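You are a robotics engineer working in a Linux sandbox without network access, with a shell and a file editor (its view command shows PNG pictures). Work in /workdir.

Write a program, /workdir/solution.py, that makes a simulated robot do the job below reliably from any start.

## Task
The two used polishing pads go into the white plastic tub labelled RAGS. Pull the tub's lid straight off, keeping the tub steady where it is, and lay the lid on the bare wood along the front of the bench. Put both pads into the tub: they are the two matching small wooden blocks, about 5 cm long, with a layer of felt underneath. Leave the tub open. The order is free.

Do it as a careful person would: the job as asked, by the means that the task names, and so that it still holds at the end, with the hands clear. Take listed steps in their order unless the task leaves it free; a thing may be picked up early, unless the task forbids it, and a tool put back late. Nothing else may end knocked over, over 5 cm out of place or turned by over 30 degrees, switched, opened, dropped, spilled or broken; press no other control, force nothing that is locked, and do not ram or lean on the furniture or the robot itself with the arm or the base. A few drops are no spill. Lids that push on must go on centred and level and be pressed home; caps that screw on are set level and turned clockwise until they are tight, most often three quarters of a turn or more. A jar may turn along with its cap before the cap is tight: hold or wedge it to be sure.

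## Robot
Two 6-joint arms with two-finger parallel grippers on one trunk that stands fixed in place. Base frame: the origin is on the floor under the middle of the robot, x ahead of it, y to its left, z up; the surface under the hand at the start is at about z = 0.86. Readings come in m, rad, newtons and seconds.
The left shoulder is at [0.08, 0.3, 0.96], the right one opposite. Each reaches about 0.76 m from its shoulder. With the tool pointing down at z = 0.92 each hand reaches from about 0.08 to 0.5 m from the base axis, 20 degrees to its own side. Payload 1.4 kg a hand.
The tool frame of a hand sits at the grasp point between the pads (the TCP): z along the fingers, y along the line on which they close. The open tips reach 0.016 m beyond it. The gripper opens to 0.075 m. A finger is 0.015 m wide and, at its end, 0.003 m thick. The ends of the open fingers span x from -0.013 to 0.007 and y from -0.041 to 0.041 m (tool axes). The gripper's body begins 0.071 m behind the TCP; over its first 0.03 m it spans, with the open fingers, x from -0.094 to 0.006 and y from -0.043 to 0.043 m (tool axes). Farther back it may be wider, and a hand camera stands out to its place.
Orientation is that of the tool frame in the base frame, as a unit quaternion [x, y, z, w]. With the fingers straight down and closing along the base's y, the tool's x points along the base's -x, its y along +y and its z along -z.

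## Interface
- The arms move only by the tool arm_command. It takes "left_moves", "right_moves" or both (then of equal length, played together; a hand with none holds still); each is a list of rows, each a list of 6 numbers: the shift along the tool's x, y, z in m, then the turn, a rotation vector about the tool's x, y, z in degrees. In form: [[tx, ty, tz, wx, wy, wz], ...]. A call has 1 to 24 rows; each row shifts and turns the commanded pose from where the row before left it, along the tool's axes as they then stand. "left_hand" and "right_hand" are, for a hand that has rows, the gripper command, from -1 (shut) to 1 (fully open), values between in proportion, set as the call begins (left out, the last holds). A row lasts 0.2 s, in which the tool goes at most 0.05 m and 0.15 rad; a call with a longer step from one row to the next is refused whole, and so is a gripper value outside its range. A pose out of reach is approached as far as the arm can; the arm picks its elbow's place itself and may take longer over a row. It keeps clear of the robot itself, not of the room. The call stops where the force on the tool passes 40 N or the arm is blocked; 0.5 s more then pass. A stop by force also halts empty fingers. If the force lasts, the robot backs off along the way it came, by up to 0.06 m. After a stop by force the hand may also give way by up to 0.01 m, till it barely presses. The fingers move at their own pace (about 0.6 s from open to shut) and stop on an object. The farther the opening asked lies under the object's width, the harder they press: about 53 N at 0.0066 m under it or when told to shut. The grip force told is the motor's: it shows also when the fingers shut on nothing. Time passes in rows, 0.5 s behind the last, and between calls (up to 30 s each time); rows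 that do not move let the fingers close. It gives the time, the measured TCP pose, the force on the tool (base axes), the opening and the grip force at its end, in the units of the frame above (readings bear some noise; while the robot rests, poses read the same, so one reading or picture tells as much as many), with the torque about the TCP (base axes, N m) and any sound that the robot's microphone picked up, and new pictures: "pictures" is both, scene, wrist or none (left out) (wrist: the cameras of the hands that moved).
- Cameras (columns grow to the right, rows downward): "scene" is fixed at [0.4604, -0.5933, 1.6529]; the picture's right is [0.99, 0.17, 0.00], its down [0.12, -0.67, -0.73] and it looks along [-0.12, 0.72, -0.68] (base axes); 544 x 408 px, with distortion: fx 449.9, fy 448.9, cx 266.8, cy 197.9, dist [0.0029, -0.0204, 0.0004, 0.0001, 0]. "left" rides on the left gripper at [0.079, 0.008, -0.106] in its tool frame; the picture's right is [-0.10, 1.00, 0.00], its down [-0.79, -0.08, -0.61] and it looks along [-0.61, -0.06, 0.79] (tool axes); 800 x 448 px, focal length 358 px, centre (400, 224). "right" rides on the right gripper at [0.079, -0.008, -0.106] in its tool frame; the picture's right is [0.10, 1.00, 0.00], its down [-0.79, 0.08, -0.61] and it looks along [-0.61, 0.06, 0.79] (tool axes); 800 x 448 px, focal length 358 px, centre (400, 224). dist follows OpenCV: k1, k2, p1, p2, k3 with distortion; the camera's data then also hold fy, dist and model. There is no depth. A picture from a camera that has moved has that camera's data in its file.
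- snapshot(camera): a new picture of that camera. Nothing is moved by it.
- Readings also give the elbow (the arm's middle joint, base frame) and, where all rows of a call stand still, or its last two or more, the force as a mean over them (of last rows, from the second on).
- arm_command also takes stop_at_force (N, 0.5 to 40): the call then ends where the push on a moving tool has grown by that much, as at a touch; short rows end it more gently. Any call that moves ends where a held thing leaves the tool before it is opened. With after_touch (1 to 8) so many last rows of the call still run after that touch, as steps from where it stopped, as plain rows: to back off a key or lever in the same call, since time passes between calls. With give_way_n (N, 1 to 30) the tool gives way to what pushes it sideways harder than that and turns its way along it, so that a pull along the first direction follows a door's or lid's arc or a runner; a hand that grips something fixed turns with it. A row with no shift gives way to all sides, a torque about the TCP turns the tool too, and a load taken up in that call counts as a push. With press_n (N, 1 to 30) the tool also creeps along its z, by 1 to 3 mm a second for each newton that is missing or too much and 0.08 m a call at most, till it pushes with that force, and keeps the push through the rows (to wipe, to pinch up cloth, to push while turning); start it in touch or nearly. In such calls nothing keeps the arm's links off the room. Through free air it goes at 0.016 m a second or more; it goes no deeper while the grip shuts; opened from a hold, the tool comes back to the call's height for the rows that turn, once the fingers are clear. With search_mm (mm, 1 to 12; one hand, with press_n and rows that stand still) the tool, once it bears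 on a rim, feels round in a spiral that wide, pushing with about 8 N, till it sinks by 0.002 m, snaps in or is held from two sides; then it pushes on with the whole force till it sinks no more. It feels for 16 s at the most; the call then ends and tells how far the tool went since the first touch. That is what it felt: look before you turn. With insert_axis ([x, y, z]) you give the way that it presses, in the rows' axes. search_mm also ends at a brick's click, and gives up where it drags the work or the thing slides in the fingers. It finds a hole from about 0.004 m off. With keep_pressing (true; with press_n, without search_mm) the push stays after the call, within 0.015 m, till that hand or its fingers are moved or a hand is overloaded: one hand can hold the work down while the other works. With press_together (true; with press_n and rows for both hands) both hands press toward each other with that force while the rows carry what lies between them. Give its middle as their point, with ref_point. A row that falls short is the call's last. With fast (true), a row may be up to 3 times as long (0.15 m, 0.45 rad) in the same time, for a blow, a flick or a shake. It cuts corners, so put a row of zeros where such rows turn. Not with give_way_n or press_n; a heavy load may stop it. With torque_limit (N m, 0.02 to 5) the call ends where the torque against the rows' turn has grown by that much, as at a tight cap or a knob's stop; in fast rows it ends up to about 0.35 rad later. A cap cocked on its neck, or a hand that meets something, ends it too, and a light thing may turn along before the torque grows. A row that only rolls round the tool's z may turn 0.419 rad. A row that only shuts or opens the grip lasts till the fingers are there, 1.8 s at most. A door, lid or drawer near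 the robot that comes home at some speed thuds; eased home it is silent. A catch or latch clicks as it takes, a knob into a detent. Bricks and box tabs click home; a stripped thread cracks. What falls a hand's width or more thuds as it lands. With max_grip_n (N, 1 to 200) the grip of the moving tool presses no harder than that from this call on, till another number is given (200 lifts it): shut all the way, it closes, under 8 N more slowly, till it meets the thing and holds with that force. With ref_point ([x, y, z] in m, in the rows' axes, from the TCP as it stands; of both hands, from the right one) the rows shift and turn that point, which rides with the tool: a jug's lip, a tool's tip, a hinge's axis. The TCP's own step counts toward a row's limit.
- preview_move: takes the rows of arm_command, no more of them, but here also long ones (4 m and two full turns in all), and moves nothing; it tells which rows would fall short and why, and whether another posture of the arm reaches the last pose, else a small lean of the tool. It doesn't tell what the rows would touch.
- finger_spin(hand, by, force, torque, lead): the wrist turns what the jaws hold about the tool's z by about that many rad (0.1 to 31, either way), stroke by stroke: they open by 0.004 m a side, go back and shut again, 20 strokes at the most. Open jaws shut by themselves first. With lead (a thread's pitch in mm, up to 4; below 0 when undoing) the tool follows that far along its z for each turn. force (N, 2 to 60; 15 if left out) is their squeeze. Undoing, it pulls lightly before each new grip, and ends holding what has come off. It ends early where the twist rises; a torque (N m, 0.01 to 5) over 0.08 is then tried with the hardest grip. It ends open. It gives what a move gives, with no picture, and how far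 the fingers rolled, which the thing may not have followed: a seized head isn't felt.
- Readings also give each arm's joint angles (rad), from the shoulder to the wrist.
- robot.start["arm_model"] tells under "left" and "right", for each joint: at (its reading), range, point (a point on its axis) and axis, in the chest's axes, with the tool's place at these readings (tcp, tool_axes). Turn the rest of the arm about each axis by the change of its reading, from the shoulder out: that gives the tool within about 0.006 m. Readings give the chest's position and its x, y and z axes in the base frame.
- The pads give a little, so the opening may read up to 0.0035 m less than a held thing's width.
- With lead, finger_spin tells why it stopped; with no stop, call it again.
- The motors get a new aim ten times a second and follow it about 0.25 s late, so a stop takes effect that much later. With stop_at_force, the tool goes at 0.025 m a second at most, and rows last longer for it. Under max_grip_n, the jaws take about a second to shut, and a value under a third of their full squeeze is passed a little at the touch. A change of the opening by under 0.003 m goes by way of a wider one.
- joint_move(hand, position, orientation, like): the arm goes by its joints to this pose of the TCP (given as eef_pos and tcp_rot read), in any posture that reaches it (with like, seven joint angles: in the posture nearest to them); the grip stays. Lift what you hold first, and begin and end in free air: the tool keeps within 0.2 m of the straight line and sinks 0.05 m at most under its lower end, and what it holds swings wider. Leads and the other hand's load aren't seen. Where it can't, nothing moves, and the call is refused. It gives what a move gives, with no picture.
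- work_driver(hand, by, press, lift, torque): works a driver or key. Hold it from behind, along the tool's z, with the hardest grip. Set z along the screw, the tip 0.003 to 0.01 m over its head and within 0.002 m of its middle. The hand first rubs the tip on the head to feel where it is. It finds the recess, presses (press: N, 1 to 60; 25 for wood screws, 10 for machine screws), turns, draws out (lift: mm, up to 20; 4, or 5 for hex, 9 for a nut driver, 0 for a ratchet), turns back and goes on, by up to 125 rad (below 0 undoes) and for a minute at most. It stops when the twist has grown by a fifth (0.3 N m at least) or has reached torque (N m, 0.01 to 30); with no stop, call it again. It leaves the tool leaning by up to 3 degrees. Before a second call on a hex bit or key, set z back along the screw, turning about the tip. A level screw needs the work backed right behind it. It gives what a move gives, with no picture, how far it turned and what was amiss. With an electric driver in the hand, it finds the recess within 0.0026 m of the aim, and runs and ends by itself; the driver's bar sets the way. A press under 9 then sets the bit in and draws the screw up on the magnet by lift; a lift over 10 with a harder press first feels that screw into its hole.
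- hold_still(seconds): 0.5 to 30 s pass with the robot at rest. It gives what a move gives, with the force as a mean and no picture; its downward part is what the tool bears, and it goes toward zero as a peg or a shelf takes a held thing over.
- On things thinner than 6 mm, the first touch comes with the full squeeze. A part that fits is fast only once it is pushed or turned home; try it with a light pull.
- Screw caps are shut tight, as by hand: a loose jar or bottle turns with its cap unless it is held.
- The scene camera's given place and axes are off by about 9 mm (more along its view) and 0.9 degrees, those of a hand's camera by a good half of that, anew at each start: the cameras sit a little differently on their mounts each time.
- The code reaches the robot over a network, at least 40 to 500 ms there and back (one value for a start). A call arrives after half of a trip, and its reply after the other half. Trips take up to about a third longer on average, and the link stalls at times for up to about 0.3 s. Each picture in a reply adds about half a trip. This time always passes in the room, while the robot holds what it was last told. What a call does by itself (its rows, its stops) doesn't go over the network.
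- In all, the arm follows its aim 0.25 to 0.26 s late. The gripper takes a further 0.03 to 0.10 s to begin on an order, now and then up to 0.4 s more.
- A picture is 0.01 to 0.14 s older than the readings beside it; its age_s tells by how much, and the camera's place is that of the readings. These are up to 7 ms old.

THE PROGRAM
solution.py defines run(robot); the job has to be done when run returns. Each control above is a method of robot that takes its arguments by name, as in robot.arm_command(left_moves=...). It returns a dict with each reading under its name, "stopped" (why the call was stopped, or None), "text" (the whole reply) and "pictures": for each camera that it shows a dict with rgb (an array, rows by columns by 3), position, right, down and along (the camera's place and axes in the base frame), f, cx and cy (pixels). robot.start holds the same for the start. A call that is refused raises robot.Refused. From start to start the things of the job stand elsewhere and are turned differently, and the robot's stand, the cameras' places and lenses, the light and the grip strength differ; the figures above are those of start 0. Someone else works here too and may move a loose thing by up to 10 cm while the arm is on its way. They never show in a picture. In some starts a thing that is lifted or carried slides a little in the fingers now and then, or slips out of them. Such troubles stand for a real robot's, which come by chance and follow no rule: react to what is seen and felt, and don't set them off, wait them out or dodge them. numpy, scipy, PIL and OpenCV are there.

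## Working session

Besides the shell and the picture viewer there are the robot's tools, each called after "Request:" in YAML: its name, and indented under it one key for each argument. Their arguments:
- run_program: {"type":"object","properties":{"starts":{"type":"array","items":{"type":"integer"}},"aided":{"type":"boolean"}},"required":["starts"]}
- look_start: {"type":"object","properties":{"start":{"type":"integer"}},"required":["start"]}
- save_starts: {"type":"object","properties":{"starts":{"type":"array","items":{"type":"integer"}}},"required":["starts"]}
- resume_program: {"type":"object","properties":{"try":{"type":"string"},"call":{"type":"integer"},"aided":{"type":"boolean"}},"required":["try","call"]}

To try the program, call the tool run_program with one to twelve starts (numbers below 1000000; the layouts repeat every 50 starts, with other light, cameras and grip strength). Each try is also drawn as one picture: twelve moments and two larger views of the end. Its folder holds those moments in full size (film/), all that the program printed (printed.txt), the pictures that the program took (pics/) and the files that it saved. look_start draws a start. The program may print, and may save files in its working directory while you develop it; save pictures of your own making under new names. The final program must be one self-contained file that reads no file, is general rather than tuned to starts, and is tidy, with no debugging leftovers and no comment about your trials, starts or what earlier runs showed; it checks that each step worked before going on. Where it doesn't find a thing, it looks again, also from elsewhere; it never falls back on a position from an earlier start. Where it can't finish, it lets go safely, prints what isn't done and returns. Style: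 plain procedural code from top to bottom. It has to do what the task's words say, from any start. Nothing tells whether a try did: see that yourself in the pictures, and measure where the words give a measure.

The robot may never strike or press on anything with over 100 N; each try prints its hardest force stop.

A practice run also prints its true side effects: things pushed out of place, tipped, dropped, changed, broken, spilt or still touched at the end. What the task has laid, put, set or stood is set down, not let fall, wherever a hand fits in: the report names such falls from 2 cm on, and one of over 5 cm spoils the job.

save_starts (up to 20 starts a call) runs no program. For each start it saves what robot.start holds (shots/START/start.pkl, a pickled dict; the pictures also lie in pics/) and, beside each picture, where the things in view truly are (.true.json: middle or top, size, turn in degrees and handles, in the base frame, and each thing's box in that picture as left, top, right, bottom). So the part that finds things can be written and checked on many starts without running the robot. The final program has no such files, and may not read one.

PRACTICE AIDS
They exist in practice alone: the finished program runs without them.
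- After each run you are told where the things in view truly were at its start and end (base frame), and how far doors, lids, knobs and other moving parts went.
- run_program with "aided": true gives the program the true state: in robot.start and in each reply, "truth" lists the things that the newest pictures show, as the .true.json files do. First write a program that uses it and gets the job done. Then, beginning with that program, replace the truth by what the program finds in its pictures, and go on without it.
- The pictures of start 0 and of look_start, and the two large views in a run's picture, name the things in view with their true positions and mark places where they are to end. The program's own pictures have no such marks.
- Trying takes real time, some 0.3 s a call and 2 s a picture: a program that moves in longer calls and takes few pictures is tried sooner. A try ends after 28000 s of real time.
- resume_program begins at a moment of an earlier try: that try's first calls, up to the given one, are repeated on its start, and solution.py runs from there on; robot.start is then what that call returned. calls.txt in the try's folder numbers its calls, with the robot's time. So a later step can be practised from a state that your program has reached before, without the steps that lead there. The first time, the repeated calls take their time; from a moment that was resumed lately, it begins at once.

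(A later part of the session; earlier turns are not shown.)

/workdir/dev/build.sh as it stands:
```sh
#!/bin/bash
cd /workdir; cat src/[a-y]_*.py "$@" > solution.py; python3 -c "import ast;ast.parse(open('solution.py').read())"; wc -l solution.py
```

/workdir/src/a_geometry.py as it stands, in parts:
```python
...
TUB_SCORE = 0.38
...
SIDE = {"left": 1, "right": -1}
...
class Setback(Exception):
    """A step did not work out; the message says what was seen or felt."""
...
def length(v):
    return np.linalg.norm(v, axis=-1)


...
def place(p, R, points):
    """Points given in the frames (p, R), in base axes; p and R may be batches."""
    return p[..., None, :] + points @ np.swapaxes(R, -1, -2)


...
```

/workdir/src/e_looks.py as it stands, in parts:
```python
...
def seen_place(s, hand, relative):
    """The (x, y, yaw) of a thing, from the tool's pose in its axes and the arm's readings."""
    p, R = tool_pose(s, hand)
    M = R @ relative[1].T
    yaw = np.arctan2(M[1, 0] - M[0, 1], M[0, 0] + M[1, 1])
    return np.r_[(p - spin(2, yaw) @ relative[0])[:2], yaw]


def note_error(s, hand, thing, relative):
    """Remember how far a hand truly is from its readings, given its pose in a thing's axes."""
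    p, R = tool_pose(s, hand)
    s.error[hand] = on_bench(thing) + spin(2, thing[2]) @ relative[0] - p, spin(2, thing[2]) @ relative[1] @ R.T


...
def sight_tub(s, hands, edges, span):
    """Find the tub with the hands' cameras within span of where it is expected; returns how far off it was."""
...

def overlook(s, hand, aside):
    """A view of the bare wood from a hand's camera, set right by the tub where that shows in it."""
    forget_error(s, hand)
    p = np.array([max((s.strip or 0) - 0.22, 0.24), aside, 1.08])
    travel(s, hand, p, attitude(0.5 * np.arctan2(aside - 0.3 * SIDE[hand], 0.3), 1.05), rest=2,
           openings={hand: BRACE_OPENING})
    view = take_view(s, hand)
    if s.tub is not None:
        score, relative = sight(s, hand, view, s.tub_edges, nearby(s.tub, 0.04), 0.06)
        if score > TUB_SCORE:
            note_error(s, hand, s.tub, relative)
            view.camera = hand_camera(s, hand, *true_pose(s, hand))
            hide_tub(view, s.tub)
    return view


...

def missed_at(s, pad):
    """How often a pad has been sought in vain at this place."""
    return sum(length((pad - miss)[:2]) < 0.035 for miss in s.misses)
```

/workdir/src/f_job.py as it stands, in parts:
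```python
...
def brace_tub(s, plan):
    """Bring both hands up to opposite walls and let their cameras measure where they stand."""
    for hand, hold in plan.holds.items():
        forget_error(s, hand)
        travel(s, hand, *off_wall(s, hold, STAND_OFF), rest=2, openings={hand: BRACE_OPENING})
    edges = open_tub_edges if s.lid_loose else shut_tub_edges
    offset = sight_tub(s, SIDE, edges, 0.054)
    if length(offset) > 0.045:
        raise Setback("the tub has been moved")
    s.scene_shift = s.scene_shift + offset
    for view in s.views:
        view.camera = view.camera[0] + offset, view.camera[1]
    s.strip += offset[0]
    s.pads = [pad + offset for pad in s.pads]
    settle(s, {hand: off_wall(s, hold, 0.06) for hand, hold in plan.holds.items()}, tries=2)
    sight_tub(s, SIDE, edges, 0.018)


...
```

```bash
cd /workdir; cat src/d_plans.py; cat dev/z_log.py
```

```text
# ---------------------------------------------------------------- planning

PRISING_HEIGHT = RIM - 0.0105
BACKING_HEIGHT = RIM - 0.02
BRACE_OPENING = 0.004
PRISING_TRIES = ((7, -0.06), (10, -0.06), (10, -0.11), (10, -0.01), (13, -0.08), (13, -0.03))
STAND_OFF = 0.09
LID_DRAW = 0.022
DEEP_BITE = 0.02
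FORK_OPENING = 0.026
GENTLE_GRIP = 10

Hold = namedtuple("Hold", "face R shift height")


def shortfall(value, wanted):
    """A cost that is zero from the wanted value up, and one where the value is zero."""
    return np.maximum(1 - value / wanted, 0) ** 2


def strain(s, hand, p, R, wanted):
    """Zero where the arm takes these true poses with the wanted slack, and growing as the slack runs out."""
    return shortfall(slack(arm_angles(hand, *as_read(s, hand, p, R))), wanted)


def repitched(hold, pitch):
    """The same hold with the fingers at another pitch."""
    R = hold.R
    return hold._replace(R=attitude(np.arctan2(R[1, 2], R[0, 2]), pitch, np.sign(R[2, 1]) * np.pi / 2))


def wall(s, face):
    """Inward normal of one of the tub's four walls and its distance from the tub's middle."""
    return heading(s.tub[2] + face * np.pi / 2), TUB_HALF[face % 2]


def off_wall(s, hold, distance):
    """The tool's pose with the fingertips that far short of a wall, and the hold's shift to the left of its middle.

    From afar the tool stands a little aside, so that its camera sees more of the tub.
    """
    R = hold.R
    inward, half = wall(s, hold.face)
    left = np.cross(UP, inward)
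    corners = (finger_points(BRACE_OPENING)[:4] - TIP) @ np.swapaxes(R, -1, -2)
    lead = (corners @ inward).max(-1, keepdims=True)
    weights = np.exp((corners @ inward - lead) / 0.001)
    offset = (corners @ left * weights).sum(-1, keepdims=True) / weights.sum(-1, keepdims=True)
    touch = on_bench(s.tub, hold.height - BENCH) + (hold.shift - offset) * left - (half + lead) * inward - R @ TIP
    way = (0.65 * R[..., 2] + 0.35 * inward) * [1, 1, 0]
    return touch - distance * way / (way @ inward)[..., None] + np.clip(distance - 0.02, 0, 0.04) * R[..., 0], R


def best_hold(s, hand, face, shift, prises):
    """The best way for a hand to press on a wall, with its cost."""
    if prises:
        skew, pitch, roll = combinations(np.radians(np.arange(-30, 31, 5)), PRISING_TRIES[0][1], [1, -1])
        cost = (skew / 0.3) ** 2
    else:
        skew, pitch, roll = combinations(np.radians(np.arange(-78, 79, 6)), np.linspace(-0.1, 0.5, 7), [1, -1])
        cost = (skew / 1.15) ** 4 + 2 * pitch ** 2 + 9 * (skew * roll > 0.6) + 9 * (pitch > np.cos(skew))
    R = attitude(s.tub[2] + face * np.pi / 2 + skew, pitch, roll * np.pi / 2)
    hold = Hold(face, R, shift, PRISING_HEIGHT if prises else BACKING_HEIGHT)
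    q, q_back = (arm_angles(hand, *off_wall(s, hold, distance)) for distance in (0, STAND_OFF))
    torques = joint_torques(hand, q, PRISING_TRIES[-1][0] * wall(s, face)[0])
    cost += 4 * shortfall(slack(q), 0.3) + 2 * shortfall(slack(q_back), 0.2)
    cost += 4 * shortfall(slack(q + torques / JOINT_STIFFNESS), 0.2)
    cost += 20 * np.maximum(np.abs(torques / JOINT_TORQUE).max(-1) - 0.7, 0) ** 2
    for angles in (q, q_back):
        centres, radii = arm_spheres(hand, angles, BRACE_OPENING)
        gap = np.minimum(room_gap(s, centres, radii).min(-1), tub_gap(s, centres, radii)[:, FINGER_POINTS:].min(-1))
        cost += 4 * shortfall(gap, 0.025)
    return cost.min(), hold._replace(R=R[cost.argmin()])


def plan_brace(s):
    """Choose the hand that lifts the lid, its wall, and how both hands meet the tub."""
    plans = []
    for hand in SIDE:
        for face in range(4):
            for share in (-1, -0.5, 0, 0.5, 1):
                shift = share * (TUB_HALF[1 - face % 2] - 0.036)
                cost, hold = best_hold(s, hand, face, shift, True)
                back_cost, back_hold = best_hold(s, OTHER[hand], face + 2, -shift, False)
                cost += back_cost + 0.4 * share ** 2 + 0.7 * s.spent.count(hand)
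                holds = {hand: hold, OTHER[hand]: back_hold}
                plans.append(SimpleNamespace(cost=cost, hand=hand, inward=wall(s, face)[0], holds=holds))
    return min(plans, key=lambda plan: plan.cost)


def other_pads(s, pad):
    return sorted(s.pads, key=lambda other: length((other - pad)[:2]))[1:]


def plan_grasp(s, hand, pad, like=None):
    """The best way for a hand to take a pad, much like an earlier grasp if one is given."""
    quarter, twist, pitch, short = combinations(
        range(4), np.linspace(-0.48, 0.48, 9), np.radians(np.arange(37, 106, 4)), [0, 0.012])
    azimuth = pad[2] + quarter * np.pi / 2 + twist
    R = attitude(azimuth, pitch)
    p = on_bench(pad, 0.011) - R @ TIP + (0.008 * np.cos(pitch) - short)[:, None] * heading(azimuth)
    cost = quarter % 2 * (0.8 + 100 * short) + 60 * short + 12 * twist ** 2 + 2 * (pitch - 1.15) ** 2
    if like:
        cost += 100 * np.maximum(length(turn_vector(like.R.T @ R)) - 0.15, 0)
    from_edge = min(s.strip - 0.05 - pad[0], tub_gap(s, on_bench(pad), 0.07))
    lifted = p + [np.clip(from_edge, 0, 0.03), 0, 0.055]
    for position in (p, p - 0.06 * R[..., 2], lifted):
        centres, radii = arm_spheres(hand, arm_angles(hand, position, R), FULL_OPENING)
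        cost += 4 * strain(s, hand, position, R, 0.25) + 3 * shortfall(tub_gap(s, centres, radii).min(-1), 0.04)
        cost += 3 * shortfall(room_gap(s, centres, radii)[:, 12:].min(-1), 0.02)
        cost += 2 * shortfall(pads_gap(other_pads(s, pad), centres, radii).min(-1), 0.015)
    i = cost.argmin()
    ends = on_bench(pad, PAD_SIZE[2] / 2) + np.outer([-0.011, 0.011], heading(pad[2]))
    return SimpleNamespace(cost=cost[i], hand=hand, p=p[i], R=R[i], lifted=lifted[i],
                           azimuth=azimuth[i], pitch=pitch[i], width=PAD_SIZE[1 - quarter[i] % 2],
                           load=np.column_stack([(ends - p[i]) @ R[i], [0.024, 0.024]]))


def pad_view_pose(s, pad, grasp):
    """A pose near the grasp from which the hand's camera looks well down on the pad."""
    swing, steeper, lift, back = combinations(
        [-0.4, -0.2, 0, 0.2, 0.4], [-0.15, 0, 0.15, 0.3, 0.45], [-0.02, 0, 0.025], [0.09, 0.11, 0.13, 0.15])
    R = attitude(grasp.azimuth + swing, grasp.pitch + steeper)
    p = on_bench(pad, PAD_SIZE[2] / 2) - lift[:, None] * R[..., 0] - back[:, None] * R[..., 2]
    gaze = p + R @ s.mount[grasp.hand][0] - on_bench(pad)
    centres, radii = arm_spheres(grasp.hand, arm_angles(grasp.hand, p, R), FULL_OPENING)
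    cost = swing ** 2 + steeper ** 2 + 5 * back + 3 * lift + 10 * shortfall(gaze[:, 2] / length(gaze), 0.65)
    cost += 4 * strain(s, grasp.hand, p, R, 0.2) + 3 * shortfall(tub_gap(s, centres, radii).min(-1), 0.05)
    cost += 3 * shortfall(room_gap(s, centres, radii).min(-1), 0.035)
    return p[cost.argmin()], R[cost.argmin()]


def tub_view_pose(s, hand, azimuth):
    """A pose over the bench from which the hand's camera sees the tub beside the fingers and what they hold."""
    back, pitch, swing, aside = combinations(
        [0.12, 0.14, 0.17, 0.2], [0.5, 0.65, 0.8, 0.95], np.linspace(-1, 1, 9), [-1.2, -0.9, -0.6, 0.6, 0.9, 1.2])
    R = attitude(azimuth + swing + aside, pitch)
    p = on_bench(s.tub, TUB_HEIGHT + 0.04) - back[:, None] * heading(azimuth + swing)
    loops = np.vstack([rounded_loop(TUB_HALF, 0.018, height, (2, 2, 1))[0] for height in (0, TUB_HEIGHT)])
    eye, axes = s.mount[hand]
    seen = ((place(on_bench(s.tub), spin(2, s.tub[2]), loops) - p[:, None]) @ R - eye) @ axes
    across, down = np.abs(seen[..., 0] / seen[..., 2]), seen[..., 1] / seen[..., 2]
    missed = (across < 0.3 + 1.1 * np.maximum(down, 0)) | (across > 1) | (np.abs(down) > 0.55)
    centres, radii = arm_spheres(hand, arm_angles(hand, p, R), FULL_OPENING)
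    cost = 6 * missed.mean(1) + 4 * strain(s, hand, p, R, 0.2) + 5 * back + (swing + aside) ** 2
    cost += 4 * shortfall(tub_gap(s, centres, radii).min(-1), 0.06)
    cost += 15 * np.maximum(s.strip - 0.07 - p[:, 0], 0)
    return p[cost.argmin()], R[cost.argmin()]


def plan_release(s, hand, load, width):
    """The best way to hold a pad inside the tub, as deep as the hand fits with room to spare."""
    bearing = np.arctan2(s.tub[1] - 0.3 * SIDE[hand], s.tub[0] - 0.06)
    azimuth, pitch, roll, depth, short = combinations(
        bearing + np.linspace(-0.8, 0.8, 9), np.radians(np.arange(12, 70, 8)), np.linspace(-1.5, 1.5, 7),
        [-0.008, 0.002, 0.015, 0.03, 0.045], [0, 0.012])
    R = attitude(azimuth, pitch, roll)
    p = on_bench(s.tub, TUB_HEIGHT - depth) - R @ load[:, :3].mean(0) - short[:, None] * heading(azimuth)
    above = p + (depth + 0.055)[:, None] * UP
    cost = 0.3 * roll ** 2 - 12 * depth + 0.3 * (pitch - 0.9) ** 2
    cost += 3 * strain(s, hand, p, R, 0.25) + 3 * strain(s, hand, above, R, 0.25)
    centres, radii = arm_spheres(hand, arm_angles(hand, p, R), width + 0.008, load)
    cost += 8 * shortfall(tub_gap(s, centres, radii, hollow=True).min(-1), 0.018)
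    cost += 3 * shortfall(room_gap(s, centres, radii).min(-1), 0.025)
    i = cost.argmin()
    return SimpleNamespace(cost=cost[i], p=p[i], R=R[i], above=above[i], azimuth=azimuth[i])


def lid_spheres(lid, p, R):
    """Spheres, in tool axes, that cover a lid at (x, y, yaw) on the tub when the tool holds it at this pose."""
    grid = np.column_stack(combinations(*np.outer(LID_HALF - 0.008, [-1, -0.5, 0, 0.5, 1]), 0))
    points = place(on_bench(lid, TUB_HEIGHT + LID_THICKNESS / 2), spin(2, lid[2]), grid)
    return np.column_stack([(points - p) @ R, np.full(len(points), 0.008)])


def lay_poses(spots, level, half, shift):
    """Tool poses for laying the lid at spots (x, y, azimuth): its far edge down, its near edge down, the finger out.

    level is the tool's attitude when the lid is level and points along x; half is its half length that way.
    """
    ahead, left = heading(spots[..., 2]), heading(spots[..., 2] + np.pi / 2)
    far_edge = np.concatenate([spots[..., :2], 0 * spots[..., 2:] + BENCH], -1) + half * ahead + shift * left
    span = 2 * half - DEEP_BITE
    poses = []
    for pitch, back, height in ((0.5, span * np.cos(0.5), span * np.sin(0.5) + 0.006),
                                (0.5, 2 * half - 0.018, 0.014), (0.7, 2 * half + 0.008, 0.013)):
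        R = spin(2, spots[..., 2]) @ spin(1, pitch) @ level
        poses.append((far_edge - back * ahead + height * UP - R @ TIP, R))
    return poses


def not_bare(s, points):
    """From 0 to 1: how unlike bare wood the latest views show these points of the bench."""
    doubt = np.full(points.shape[:-1], 0.03)
    for view in s.views:
        pixels = project(view, points)
        strange = sample(view.colour, pixels)[..., WARM] < 0.6 * wood_colour(s, view)[WARM]
        doubt = np.where(in_sight(view, pixels), strange, doubt)
    return doubt


def plan_lay(s, hand, level, face, shift):
    """The nearest free place on the bare wood at which the hand can lay the lid: (x, y, azimuth)."""
    half = np.roll(LID_HALF, face)
    spots = np.column_stack(combinations(s.strip + np.array([-0.015, 0, 0.015]), np.arange(-0.6, 0.56, 0.02),
                                         np.linspace(-1.6, 1.6, 17)))
    outline = rounded_loop(half, 0.022, 0, (3, 3, 1))[0]
    footprint = place(np.column_stack([spots[:, :2], np.full(len(spots), BENCH)]), spin(2, spots[:, 2]), outline)
    cost = 3 * np.abs(spots[:, 1] - s.tub[1]) + 15 * np.abs(footprint[..., 0] - s.strip).max(1)
    cost += 10 * shortfall(pads_gap(s.pads, footprint, 0).min(1), 0.07)
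    cost += 10 * shortfall(tub_gap(s, footprint, 0).min(1), 0.07)
    cost += 10 * not_bare(s, footprint + 0.3 * (footprint - footprint.mean(1, keepdims=True))).mean(1)
    for p, R in lay_poses(spots, level, half[0], shift):
        q = arm_angles(hand, p, R)
        centres, radii = arm_spheres(hand, q, FORK_OPENING)
        cost += 4 * shortfall(slack(q), 0.25) + 5 * shortfall(tub_gap(s, centres, radii).min(-1), 0.06)
        cost += 5 * shortfall(pads_gap(s.pads, centres, radii).min(-1), 0.04)
        cost += 3 * shortfall(room_gap(s, centres, radii)[:, FINGER_POINTS:].min(-1), 0.015)
    return spots[cost.argmin()]


# ======== development add-on
import pickle, time, traceback
from PIL import Image
np.set_printoptions(precision=3, suppress=True, linewidth=200)
D = SimpleNamespace(n=0, calls=0, truth={}, s=None, depth=0, t=0)
def log(*a):
    with open("log.txt", "a") as f: print(f"[{D.calls} t={D.t:.0f}]", *a, file=f)
def _truth(r):
    for t in r.get("truth") or []: D.truth[t["name"]] = t
def T(name):
    t = D.truth.get(name)
    return None if t is None else np.r_[t["centre"][:2], np.radians(t["yaw"])]
def things():
    return " ".join(f"{k[-7:]}:{D.truth[k]['centre']}y{D.truth[k]['yaw']:.0f}t{D.truth[k]['tilt']}" for k in ("white tub", "white tub lid", "felt oil pad", "felt wax pad") if k in D.truth)
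class Proxy:
    def __init__(self, robot): self.r = robot; self.start = robot.start; self.Refused = robot.Refused; _truth(robot.start)
    def snapshot(self, camera):
        r = self.r.snapshot(camera=camera); D.calls += 1; _truth(r); D.pic = r["pictures"][camera]; D.snap = {k: v for k, v in r.items() if k != "pictures"}; return r
    def arm_command(self, **kw):
        r = self.r.arm_command(**kw); D.calls += 1; D.t = r["t"]
        if "out of reach" in r["text"]: log("   !", [l for l in r["text"].splitlines() if "out of reach" in l])
        if r["stopped"] or r.get("heard"): log("   !", r["stopped"], r.get("heard"))
        return r
    def joint_move(self, **kw):
        r = self.r.joint_move(**kw); D.calls += 1; D.t = r["t"]; log("  rebase", kw["hand"], r["stopped"]); return r
    def __getattr__(self, k): return getattr(self.r, k)
def state(s):
    return {k: v for k, v in vars(s).items() if k not in ("robot", "scene", "reading", "views", "tub_edges", "brace")} | {"reading": {k: v for k, v in s.reading.items() if k != "pictures"}}
_take_view = take_view
def take_view(s, camera, target=None):
    v = _take_view(s, camera, target); D.n += 1
    pickle.dump(dict(pic=D.pic, camera=camera, target=target, s=state(s), truth=dict(D.truth), snap=D.snap, stage=D.stage), open(f"v{D.n:02d}.pkl", "wb"))
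    D.view = v
    return v
_sight = sight
def sight(s, hand, view, edges, guesses, *a, **k):
    t0 = time.process_time(); score, rel = _sight(s, hand, view, edges, guesses, *a, **k)
    here = seen_place(s, hand, rel); M = rel[1] @ tool_pose(s, hand)[1].T
    names = ["felt oil pad", "felt wax pad"] if edges is pad_edges else ["white tub"]
    tr = min([T(n) for n in names if T(n) is not None] or [here], key=lambda t: length((t - here)[:2]))
    log(f"  v{D.n:02d} sight {hand} {edges.__name__} score {score:.2f} h {rel[0][2]:.3f} at {here} vs truth {((here - tr)[:2] * 1000).round()} {np.degrees(wrap(here[2] - tr[2], np.pi)):.0f}deg dz {(rel[0][2] + BENCH - tool_pose(s, hand)[0][2]) * 1000:.1f} tilt {np.degrees(np.arccos(M[2, 2])):.1f} ({time.process_time() - t0:.1f}s)")
    im = D.pic["rgb"].copy(); m = view.hidden > 0; im[m] = (im[m] * 0.7 + [0, 0, 50]).astype(np.uint8)
    cam = rel[0] + rel[1] @ s.mount[hand][0], rel[1] @ s.mount[hand][1]
    for u in project(view, edges(cam[0])[0], cam): cv2.circle(im, tuple(int(round(v)) for v in np.clip(u, -999, 9999)), 1, (0, 255, 0), -1)
    Image.fromarray(im).save(f"v{D.n:02d}.png")
    return score, rel
D.stage = ""
def traced(name, look):
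    f = globals()[name]
    def g(s, *a, **k):
        log(name, *[x for x in a if isinstance(x, (str, float))]); D.stage = name
        pickle.dump((state(s), [x for x in a if isinstance(x, np.ndarray)]), open(f"s{D.calls}_{name}.pkl", "wb"))
        try:
            return f(s, *a, **k)
        except Setback as e:
            log("  SETBACK in", name, e); raise
        finally:
            if look and AIDED: s.robot.snapshot(camera="scene"); log("  after", name, things(), "w", [round(opening_of(s, h), 4) for h in SIDE])
    globals()[name] = g
for _n, _l in (("look_for_tub", 0), ("look_over_bench", 0), ("brace_tub", 1), ("loosen_lid", 1), ("push_lid_back", 1), ("lid_juts_out", 0), ("pinch_lid", 0), ("lift_lid", 1), ("draw_lid", 1), ("lay_lid", 1), ("pick_pad", 1), ("stow_pad", 1)):
    if _n in globals(): traced(_n, _l)
_plan_brace = plan_brace
def plan_brace(s):
    P = _plan_brace(s)
    log("  plan", f"{P.cost:.2f}", P.hand, {h: (round(np.degrees(wrap(s.tub[2] + f * np.pi / 2))), "skew", round(np.degrees(np.arcsin(np.cross(wall(s, f)[0], R[:, 2])[2]))), "pitch", float(round(-R[2, 2], 2)), "roll", round(R[2, 1]), "shift", float(round(sh, 3)), "half", float(wall(s, f)[1])) for h, (f, R, sh, _) in P.holds.items()})
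    return P
_press = press
def press(s, rests, forces, *a, **k):
    _press(s, rests, forces, *a, **k)
    log("  press", {h: ((tool_pose(s, h)[0] + tool_pose(s, h)[1] @ TIP - arm_pose(h, rests[h])[0] - arm_pose(h, rests[h])[1] @ TIP) * 1000).round(1) for h in rests}, {h: np.round(s.reading[h + "_wrist_force"]) for h in rests})
_set_grip = set_grip
def set_grip(s, hand, opening, *a, **k):
    _set_grip(s, hand, opening, *a, **k)
    log("  grip", hand, round(opening, 3), "->", opening_of(s, hand), s.reading[hand + "_grip_force"], "true tcp", true_pose(s, hand)[0].round(4))
_plan_lay = plan_lay
def plan_lay(s, *a):
    spot = _plan_lay(s, *a); log("  lay at", spot, "strip", round(s.strip, 3)); return spot
_find_pads = find_pads
def find_pads(s, view, places, least):
    D.fits = None; pads = _find_pads(s, view, places, least)
    tr = [T(n) for n in ("felt oil pad", "felt wax pad") if T(n) is not None]
    def err(p):
        e = min([np.r_[(p - t)[:2] * 1000, np.degrees(wrap(p[2] - t[2], np.pi))].round() for t in tr] or [np.full(3, 999)], key=lambda e: length(e[:2]))
        return e if length(e[:2]) < 45 else f"FALSE{p.round(2)}"
    log(f"  v{D.n:02d} pads {len(pads)}:", *[f"{a:.2f}{err(b)}" for a, b in (D.fits or [])[:4]])
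    return pads
_search = search
def search(view, edges, *a, **k):
    D.fits = _search(view, edges, *a, **k)
    if edges is not pad_edges and D.fits: log(f"  v{D.n:02d} search", edges.__name__, [round(float(a), 2) for a, b in D.fits[:3]], D.fits[0][1])
    return D.fits
_play = play
def play(s, paths, rest=1, openings=None, **k):
    before = {h: (arm_angles(h, *s.aim[h]), posture(s, h)) for h in SIDE}
    _play(s, paths, rest, openings, **k)
    with open("moves.txt", "a") as f:
        for h in SIDE:
            print(D.calls, D.stage or "-", h, len(paths[h][0]) if h in paths else 0, rest, *np.r_[before[h][0], before[h][1], arm_angles(h, *s.aim[h]), posture(s, h)].round(5), file=f)
_settle = settle
def settle(s, goals, *a, **k):
    n = D.calls; _settle(s, goals, *a, **k)
    log("  settle", D.calls - n, {h: ((true_pose(s, h)[0] - g[0]) * 1000).round() for h, g in goals.items()})
_plan_grasp = plan_grasp
def plan_grasp(s, hand, *a):
    g = _plan_grasp(s, hand, *a); log("  grasp", hand, f"cost {g.cost:.2f} az {g.azimuth:.2f} pitch {g.pitch:.2f} w {g.width}"); return g
_plan_release = plan_release
def plan_release(s, hand, *a):
    g = _plan_release(s, hand, *a); log("  release", hand, f"cost {g.cost:.2f} depth {g.above[2] - g.p[2] - 0.055:.3f} pitch {-np.arcsin(g.R[2, 2]):.2f}"); return g
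_run = run
def run(robot):
    global AIDED
    AIDED = "truth" in robot.start
    try:
        _run(Proxy(robot))
    except Exception:
        log(traceback.format_exc()); print("CRASH", traceback.format_exc()[-400:])
    log("end", things())
_take_hold = take_hold
def take_hold(s, hand, name, *a, **k):
    _take_hold(s, hand, name, *a, **k)
    if name == "pad" and AIDED:
        s.robot.snapshot(camera=hand); Image.fromarray(D.pic["rgb"]).save(f"g{D.calls}.png"); log("  held", things())
```

```bash
cd /workdir; for r in 029_start10 029_start6 046_start5 050_start19 050_start24 052_start29; do echo "== $r"; cat runs/$r/printed.txt | head -5; grep -h "after \| end " runs/$r/log.txt | grep -o "ite tub:[^ ]* [^ ]* [^ ]*" | uniq | head -5; done; cat src/b_motion.py
```

```text
== 029_start10
the pad is not in the left hand
the right camera does not show the tub where it was expected
ite tub:[0.527, 0.226, 0.935]y104t0
ite tub:[0.528, 0.227, 0.935]y102t0
ite tub:[0.53, 0.228, 0.935]y104t0
ite tub:[0.532, 0.229, 0.935]y103t0
== 029_start6
the lid has not come loose
the fingers are sliding on the tub's walls
the fingers are sliding on the tub's walls
the left camera does not show the tub where it was expected
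the lid has not come loose
ite tub:[0.548, -0.062, 0.935]y12t0
ite tub:[0.548, -0.062, 0.935]y14t1
ite tub:[0.549, -0.065, 0.935]y13t0
ite tub:[0.549, -0.066, 0.935]y17t0
ite tub:[0.55, -0.065, 0.935]y17t0
== 046_start5
Setback: the right hand did not get hold of the lid.
Setback: a move was refused: row 23 steps farther than a row can; nothing moved.
Setback: the pad did not get into the tub's mouth.
Setback: the right camera does not show the tub where it was expected.
Setback: the right camera does not show the tub where it was expected.
ite tub:[0.474, 0.119, 0.935]y94t0
ite tub:[0.475, 0.123, 0.935]y94t0
ite tub:[0.476, 0.124, 0.935]y94t0
ite tub:[0.472, 0.119, 0.935]y96t0
ite tub:[0.469, 0.116, 0.935]y97t0
== 050_start19
Setback: the left camera does not show the tub where it was expected.
Setback: the left camera does not show the tub where it was expected.
Setback: the left camera does not show the tub where it was expected.
Setback: the left camera does not show the tub where it was expected.
Not done: the lid is still on the tub.
ite tub:[0.528, -0.015, 0.935]y-163t0
== 050_start24
Setback: the cameras disagree on where the tub stands.
Setback: stopped in row 7 (right hand): the held thing left the tool; the commanded pose is now the measured one.
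Setback: the lid has slipped out of the right hand.
Setback: the cameras disagree on where the tub stands.
ite tub:[0.525, 0.17, 0.935]y-139t0
ite tub:[0.525, 0.171, 0.935]y-137t0
ite tub:[0.525, 0.171, 0.935]y-138t0
ite tub:[0.526, 0.172, 0.935]y-138t0
ite tub:[0.525, 0.171, 0.935]y-138t0
== 052_start29
Setback: the lid has slipped out of the right hand.
Setback: stopped in row 1 (right hand): the held thing left the tool; the commanded pose is now the measured one.
Setback: the right hand did not get hold of the lid.
Setback: the cameras disagree on where the tub stands.
ite tub:[0.513, 0.145, 0.935]y93t0
ite tub:[0.515, 0.147, 0.935]y91t0
ite tub:[0.517, 0.149, 0.935]y92t0
ite tub:[0.517, 0.148, 0.935]y92t0
ite tub:[0.518, 0.152, 0.935]y92t0


# ---------------------------------------------------------------- moving


def tool_pose(s, hand):
    return np.array(s.reading[hand + "_eef_pos"]), Rotation.from_quat(s.reading[hand + "_tcp_rot"]).as_matrix()


def posture(s, hand):
    return arm_angles(hand, *tool_pose(s, hand))


def opening_of(s, hand):
    return s.reading[hand + "_gripper_width"]


def true_pose(s, hand):
    """The tool's pose, corrected by what the hand's camera last saw."""
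    p, R = tool_pose(s, hand)
    return p + s.error[hand][0], s.error[hand][1] @ R


def as_read(s, hand, p, R):
    """What the readings show when the tool truly is at this pose."""
    return p - s.error[hand][0], s.error[hand][1].T @ R


def aim_at(s, hand, p, R):
    """The pose to command so that the tool truly gets to this one, as nearly as the arm can."""
    return reachable(hand, *as_read(s, hand, p, R))


def listen(s, reply):
    """Follow the lid by ear: it pops as it comes out of its seat, and snaps if it goes home again."""
    heard = str(reply.get("heard") or "")
    if "pop" in heard or "snap" in heard:
        s.lid_loose = heard.rfind("pop") > heard.rfind("snap")
    return reply


def lose_track(s, hands):
    """After a move that was cut short, a hand's command is known only to lie near its readings."""
    for hand in hands:
        s.aim[hand] = tool_pose(s, hand)
        s.adrift.add(hand)


def play(s, paths, rest=1, openings=None, **limits):
    """Command each hand through its poses, one a row; a stop is a setback."""
    rows = {}
    for hand, (p, R) in paths.items():
        p, R = np.vstack([s.aim[hand][0], p]), np.concatenate([[s.aim[hand][1]], R])
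        back = np.swapaxes(R[:-1], 1, 2)
        shifts = (back @ np.diff(p, axis=0)[..., None])[..., 0]
        rows[hand] = np.hstack([shifts, np.degrees(turn_vector(back @ R[1:]))]).tolist() + [[0.0] * 6] * rest
    grips = {hand + "_hand": 2 * opening / FULL_OPENING - 1 for hand, opening in (openings or {}).items()}
    for first in range(0, max(map(len, rows.values())), 24):
        try:
            moves = {hand + "_moves": r[first:first + 24] for hand, r in rows.items()}
            s.reading = listen(s, s.robot.arm_command(**moves, **grips, **limits))
            trouble = s.reading["stopped"] or ("out of reach" in s.reading["text"] and "a pose was out of reach")
        except s.robot.Refused as refusal:
            trouble = f"a move was refused: {refusal}"
        if trouble:
            lose_track(s, paths)
            raise Setback(trouble)
    s.aim.update({hand: (p[-1], R[-1]) for hand, (p, R) in paths.items()})


def glide(s, goals, step=0.01, **options):
    """Take the commands of the hands in straight lines to their goals, given as the readings show them."""
    goals = {hand: arm_pose(hand, in_range(arm_angles(hand, *pose)))[:2] for hand, pose in goals.items()}
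    turns = {hand: turn_vector(s.aim[hand][1].T @ R) for hand, (p, R) in goals.items()}
    rows = max(max(length(p - s.aim[hand][0]) / step, length(turns[hand]) / 0.08) for hand, (p, R) in goals.items())
    shares = np.linspace(0, 1, int(rows) + 2)[1:, None]
    play(s, {hand: (s.aim[hand][0] + shares * (p - s.aim[hand][0]), s.aim[hand][1] @ turn(shares * turns[hand]))
             for hand, (p, R) in goals.items()}, **options)


def shift_hand(s, hand, vector, step=0.01, **options):
    glide(s, {hand: (s.aim[hand][0] + vector, s.aim[hand][1])}, step, **options)


def set_grip(s, hand, opening, rest=3, force=FULL_GRIP):
    shift_hand(s, hand, np.zeros(3), rest=rest, openings={hand: opening}, max_grip_n=force)


def settle(s, goals, step=0.008, tries=3, near=0.0015):
    """Bring the hands to true poses, leading each joint's command by what its sag and friction hold back."""
    for _ in range(tries):
        aims, before = {}, {}
        for hand, pose in goals.items():
            p, R = aim_at(s, hand, *pose)
            here, axes = tool_pose(s, hand)
            if length(p - here) > near or length(turn_vector(axes.T @ R)) > 0.02:
                wanted, before[hand] = arm_angles(hand, p, R), posture(s, hand)
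                lag = np.clip(arm_angles(hand, *s.aim[hand]) - before[hand], -0.05, 0.05)
                way, friction = wanted - before[hand], stiction(hand, wanted)
                s.sag[hand] = np.clip(s.sag[hand], lag - friction, lag + friction)
                lead = np.where(np.abs(way) < 0.0015, lag, s.sag[hand] + np.sign(way) * friction)
                aims[hand] = arm_pose(hand, wanted + lead)[:2]
        if not aims:
            return
        glide(s, aims, step)
        for hand, q in before.items():
            moved, lag = posture(s, hand) - q, arm_angles(hand, *s.aim[hand]) - posture(s, hand)
            s.sag[hand] = np.where(np.abs(moved) > 0.004, lag - np.sign(moved) * stiction(hand, q), s.sag[hand])


def press(s, rests, forces):
    """Command the hands so far past the postures in which they rest that they push with these forces."""
    paths = {}
    for hand, q in rests.items():
        loaded = in_range(q + joint_torques(hand, q, forces[hand]) / JOINT_STIFFNESS)
        paths[hand] = arm_pose(hand, np.linspace(arm_angles(hand, *s.aim[hand]), loaded, 6)[1:])[:2]
    play(s, paths)


def clearance(s, hand, q):
    """How much of the room that it needs an arm has in these postures: 1 or more is enough."""
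    centres, radii = arm_spheres(hand, q, opening_of(s, hand), s.load[hand])
    centres = centres + s.error[hand][0]
    others, other_radii = arm_spheres(OTHER[hand], posture(s, OTHER[hand]), opening_of(s, OTHER[hand]))
    near = slice(FINGER_POINTS - 4, None)
    between = length(centres[..., ::2, None, :] - others[near]) - radii[::2, None] - other_radii[near]
    gaps = [room_gap(s, centres, radii).min(-1) / 0.035, pads_gap(s.pads, centres, radii).min(-1) / 0.03,
            between.min((-1, -2)) / 0.04, slack(q) / 0.1]
    if s.tub is not None:
        gaps.append(tub_gap(s, centres, radii).min(-1) / 0.055)
    if len(s.load[hand]):
        carried = centres[..., -8 - len(s.load[hand]):-8, 0].mean(-1)
        gaps.append((carried - s.strip + STRIP_DEPTH / 2) / 0.06)
    return np.min(gaps, 0)


def route(s, hand, first, last):
    """The shortest chain of postures from first to last that keeps as clear as its ends allow."""
    needed = np.minimum(clearance(s, hand, np.array([first, last])) - 0.05, 1)
    shares = np.linspace(0, 1, 25)
    wanted = np.minimum(np.minimum(needed[0] + 3 * shares, needed[1] + 3 * (1 - shares)), 1)
    spread = np.array([0.3, 0.35, 0.35, 0.4, 0.3, 0.3])
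    nudges = np.random.default_rng(0).normal(size=(300, 6)) * spread * np.linspace(0, 1.6, 300)[:, None]
    best = -np.inf, None
    for middle in in_range((first + last) / 2 + nudges):
        postures = np.vstack([np.linspace(first, middle, 13)[:-1], np.linspace(middle, last, 13)])
        spare = (clearance(s, hand, postures) - wanted).min()
        if spare > best[0]:
            best = spare, middle
        if spare >= 0:
            break
    if best[0] < -0.5:
        raise Setback(f"the {hand} arm has no clear way to its goal")
    return [first, best[1], last]


def joint_path(hand, postures, step):
    """Tool poses along a chain of postures, evenly paced and at most step apart."""
    dense = np.vstack([np.linspace(a, b, 60) for a, b in zip(postures, postures[1:])])
    p, R, _ = arm_pose(hand, dense)
    turning = np.maximum(length(turn_vector(np.swapaxes(R[:-1], 1, 2) @ R[1:])), np.abs(np.diff(dense, axis=0)).max(1))
    pace = np.r_[0, np.cumsum(np.maximum(length(np.diff(p, axis=0)) / step, turning / 0.12))]
    marks = np.linspace(0, pace[-1], int(pace[-1]) + 2)[1:]
    return arm_pose(hand, np.column_stack([np.interp(marks, pace, angles) for angles in dense.T]))[:2]


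def travel(s, hand, p, R, step=0.035, **options):
    """Move a hand through free air to a true pose."""
    postures = route(s, hand, arm_angles(hand, *s.aim[hand]), arm_angles(hand, *aim_at(s, hand, p, R)))
    play(s, {hand: joint_path(hand, postures, step)}, **options)
    if length(tool_pose(s, hand)[0] - s.aim[hand][0]) > 0.035:
        lose_track(s, [hand])
        raise Setback(f"the {hand} hand did not get to where it was sent")


def back_off(s, hand):
    """Take a hand that is close to something a short straight way into the open."""
    p, R = tool_pose(s, hand)
    here = true_pose(s, hand)[0]
    if s.tub is not None and outside(here, s.tub, TUB_HALF - 0.012, 0.01) < 0 and here[2] < RIM + 0.04:
        shift_hand(s, hand, (RIM + 0.05 - here[2]) * UP, rest=0)
    elif (room := clearance(s, hand, posture(s, hand))) < 0.7:
        ways = np.vstack([-R[:, 2], np.column_stack(combinations([-1, 0, 0.5], [-1, 0, 1], [0.2, 1, 3]))])
        ways = 0.06 * ways / length(ways)[:, None]
        lines = p + ways[:, None] * np.array([0.1, 0.2, 0.4, 0.7, 1])[:, None]
        postures = arm_angles(hand, lines, np.broadcast_to(R, lines.shape + (3,)))
        gains = np.minimum(clearance(s, hand, postures), 1.2) - room
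        merit = gains.sum(1) + 10 * np.minimum(gains, 0).sum(1) + 5 * ways @ [-1, SIDE[hand], 0]
        shift_hand(s, hand, ways[merit.argmax()], step=0.015, rest=0)


def forget_error(s, hand):
    """Keep only the part of a hand's error that changes little with its posture: its height and its lean."""
    shift, twist = s.error[hand]
    s.error[hand] = np.clip(shift * UP, -0.015, 0.015), turn(np.clip(turn_vector(twist) * [1, 1, 0], -0.1, 0.1))


def park(s, hand):
    """Draw a hand back from the bench, out of the scene camera's way."""
    back_off(s, hand)
    forget_error(s, hand)
    p, R = np.array([0.25, 0.43 * SIDE[hand], 1.06]), attitude(0.5 * SIDE[hand], 0.95)
    if length(s.aim[hand][0] - p) > 0.03:
        travel(s, hand, p, R)
    if hand in s.adrift:
        s.adrift.remove(hand)
        with suppress(s.robot.Refused):
            goal = {"position": p.tolist(), "orientation": Rotation.from_matrix(R).as_quat().tolist()}
            s.reading = listen(s, s.robot.joint_move(hand=hand, like=s.reading[hand + "_joint angles"], **goal))
            s.aim[hand] = p, R
```

```bash
cd /workdir; cat dev/ed.py; cat > dev/e22.py <<'EOF'
import re
def sub(f, a, b):
    t = open(f).read(); assert t.count(a) == 1, (f, a, t.count(a)); open(f, "w").write(t.replace(a, b))
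sub("src/f_job.py", '''    offset = sight_tub(s, SIDE, edges, 0.054)
    if length(offset) > 0.045:
        raise Setback("the tub has been moved")
    s.scene_shift = s.scene_shift + offset
    for view in s.views:
        view.camera = view.camera[0] + offset, view.camera[1]
    s.strip += offset[0]
    s.pads = [pad + offset for pad in s.pads]
''', '''    expected = s.tub
    offset = sight_tub(s, SIDE, edges, 0.054)
    if length(offset) > 0.045 and not missed_at(s, expected):
        s.misses.append(expected)  # if the scene camera shows it there once more, that camera is off
        raise Setback("the tub is not where it was expected")
    shift_scene(s, offset)
''')
sub("src/e_looks.py", '''def overlook(s, hand, aside):
    """A view of the bare wood from a hand's camera, set right by the tub where that shows in it."""
''', '''def shift_scene(s, offset):
    """Correct the scene camera, and the places that rest on it, by an offset that a hand's camera has measured."""
    s.scene_shift = s.scene_shift + offset
    for view in s.views:
        view.camera = view.camera[0] + offset, view.camera[1]
    s.strip += offset[0]
    s.pads = [pad + offset for pad in s.pads]


def overlook(s, hand, aside):
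    """A view of the bare wood from a hand's camera, set right by the tub where that shows in it."""
''')
sub("src/e_looks.py", '''        if score > TUB_SCORE:
            note_error(s, hand, s.tub, relative)
            view.camera''', '''        if score > TUB_SCORE:
            if not s.scene_shift.any():  # from afar, neither camera deserves more trust than the other
                shift_scene(s, (seen_place(s, hand, relative) - s.tub) * [0.5, 0.5, 0])
                s.tub = s.tub + s.scene_shift
            note_error(s, hand, s.tub, relative)
            view.camera''')
sub("src/e_looks.py", '''def missed_at(s, pad):
    """How often a pad has been sought in vain at this place."""
    return sum(length((pad - miss)[:2]) < 0.035 for miss in s.misses)''', '''def missed_at(s, thing):
    """How often a thing has been sought in vain at this place."""
    return sum(length((thing - miss)[:2]) < 0.035 for miss in s.misses)''')
EOF
python3 dev/e22.py && dev/build.sh dev/z_log.py
```

```text
def sub(t, a, b, n=1):
    assert a in t, a
    return t.replace(a, b) if n == 0 else t.replace(a, b, n)
def cut(t, first, last, new):
    a = t.index(first); b = t.index(last, a) if last else len(t)
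    return t[:a] + new + t[b:]
1669 solution.py
```

Request:
run_program:
  starts: [74]
  aided: true

```text
start 74: the program ran to its end; ended at 213 s after 108 calls; force stops 0; side effects: none; picture: runs/064_start74/film.png
truly, at the start (base frame, m): white tub middle [0.525, 0.17, 0.935], turned -139.0 degrees; felt oil pad middle [0.58, -0.203, 0.874], turned 86.0 degrees; felt wax pad middle [0.469, -0.132, 0.874], turned 104.0 degrees; white tub lid middle [0.525, 0.17, 1.014], turned -139.0 degrees; oil dish middle [0.695, 0.23, 0.874], turned -90.0 degrees; sanding block middle [0.715, 0.32, 0.878], turned -2.0 degrees; guitar bridge middle [0.695, -0.165, 0.869], turned -10.0 degrees; bone nut blank middle [0.735, 0.145, 0.866], turned -82.0 degrees; steel screw dish middle [0.695, -0.065, 0.872], turned -90.0 degrees; third new fret middle [0.733, 0.515, 0.894], slid to 0.0 (shut 0.0, open 0.002); practice fingerboard middle [0.745, 0.515, 0.875], turned -90.0 degrees; D tuning key middle [0.799, 0.215, 0.905], turned to -0.0 degrees (shut 0.0, open 360.0); A tuning key middle [0.799, 0.18, 0.914], turned to -0.0 degrees (shut 0.0, open 360.0); fret hammer middle [0.775, 0.425, 0.87], turned 0.0 degrees; low E tuning key middle [0.799, 0.145, 0.922], turned to -0.0 degrees (shut 0.0, open 360.0); old toothbrush middle [0.765, -0.07, 0.871], turned -88.0 degrees
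truly, at the end (base frame, m): white tub middle [0.53, 0.172, 0.935], turned -138.0 degrees; bench front strip top [0.505, -0.6, 0.86], turned -90.0 degrees; white tub lid middle [0.508, -0.336, 0.863], turned -177.0 degrees
truly, parts that move: third new fret slides from 0 (shut) to 2 (open) mm: 0 at the start, 0 to 0 on the way, 0 at the end; D tuning key turns from 0 (shut) to 360 (open) degrees: -0 at the start, -0 to -0 on the way, -0 at the end; A tuning key turns from 0 (shut) to 360 (open) degrees: -0 at the start, -0 to -0 on the way, -0 at the end; low E tuning key turns from 0 (shut) to 360 (open) degrees: -0 at the start, -0 to -0 on the way, -0 at the end; first new fret slides from 0 (shut) to 2 (open) mm: 0 at the start, 0 to 0 on the way, 0 at the end; G tuning key turns from 0 (shut) to 360 (open) degrees: 0 at the start, 0 to 0 on the way, 0 at the end; B tuning key turns from 0 (shut) to 360 (open) degrees: 0 at the start, 0 to 0 on the way, 0 at the end; high E tuning key turns from 0 (shut) to 360 (open) degrees: 0 at the start, 0 to 0 on the way, 0 at the end
```

```bash
cd /workdir; grep -n "v0[1-7] \|plan \| end " runs/064_start74/log.txt | cut -c1-220
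```

```text
1:[1 t=0]   v01 search shut_tub_edges [0.62, 0.62, 0.42] [0.549 0.131 0.721]
3:[5 t=8]   v02 search shut_tub_edges [0.63, 0.62, 0.37] [0.55  0.13  0.721]
5:[7 t=12]   v03 sight right shut_tub_edges score 0.56 h 0.218 at [0.527 0.167 0.707] vs truth [ 2. -3.] -0deg dz -1.3 tilt 3.9 (1.9s)
6:[7 t=12]   v03 pads 2: 0.48[ 17. -18.  -3.] 0.47[ 19. -19.  -2.] 0.23FALSE[ 0.66 -0.52  1.48] 0.22FALSE[0.59 0.04 1.42]
7:[7 t=12]   plan 1.68 right {'right': (41, 'skew', 0, 'pitch', -0.06, 'roll', -1, 'shift', 0.0, 'half', 0.064), 'left': (-139, 'skew', 65, 'pitch', 0.3, 'roll', -1, 'shift', -0.0, 'half', 0.064)}
9:[10 t=25]   v04 sight left shut_tub_edges score 0.57 h 0.135 at [0.533 0.165 0.729] vs truth [ 8. -5.] 1deg dz -1.3 tilt 2.8 (3.0s)
10:[11 t=25]   v05 sight right shut_tub_edges score 0.66 h 0.127 at [0.517 0.171 0.703] vs truth [-8.  1.] -1deg dz -17.1 tilt 3.8 (3.2s)
12:[14 t=35]   v06 sight left shut_tub_edges score 0.54 h 0.136 at [0.533 0.165 0.698] vs truth [ 8. -5.] -1deg dz -0.7 tilt 3.2 (0.7s)
13:[15 t=35]   v07 sight right shut_tub_edges score 0.65 h 0.139 at [0.515 0.17  0.701] vs truth [-10.  -0.] -1deg dz -17.1 tilt 4.1 (0.7s)
113:[108 t=213] end ite tub:[0.53, 0.172, 0.935]y-138t0 tub lid:[0.508, -0.336, 0.863]y-177t0 oil pad:[0.526, 0.198, 0.88]y39t90 wax pad:[0.543, 0.166, 0.88]y-139t90
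```

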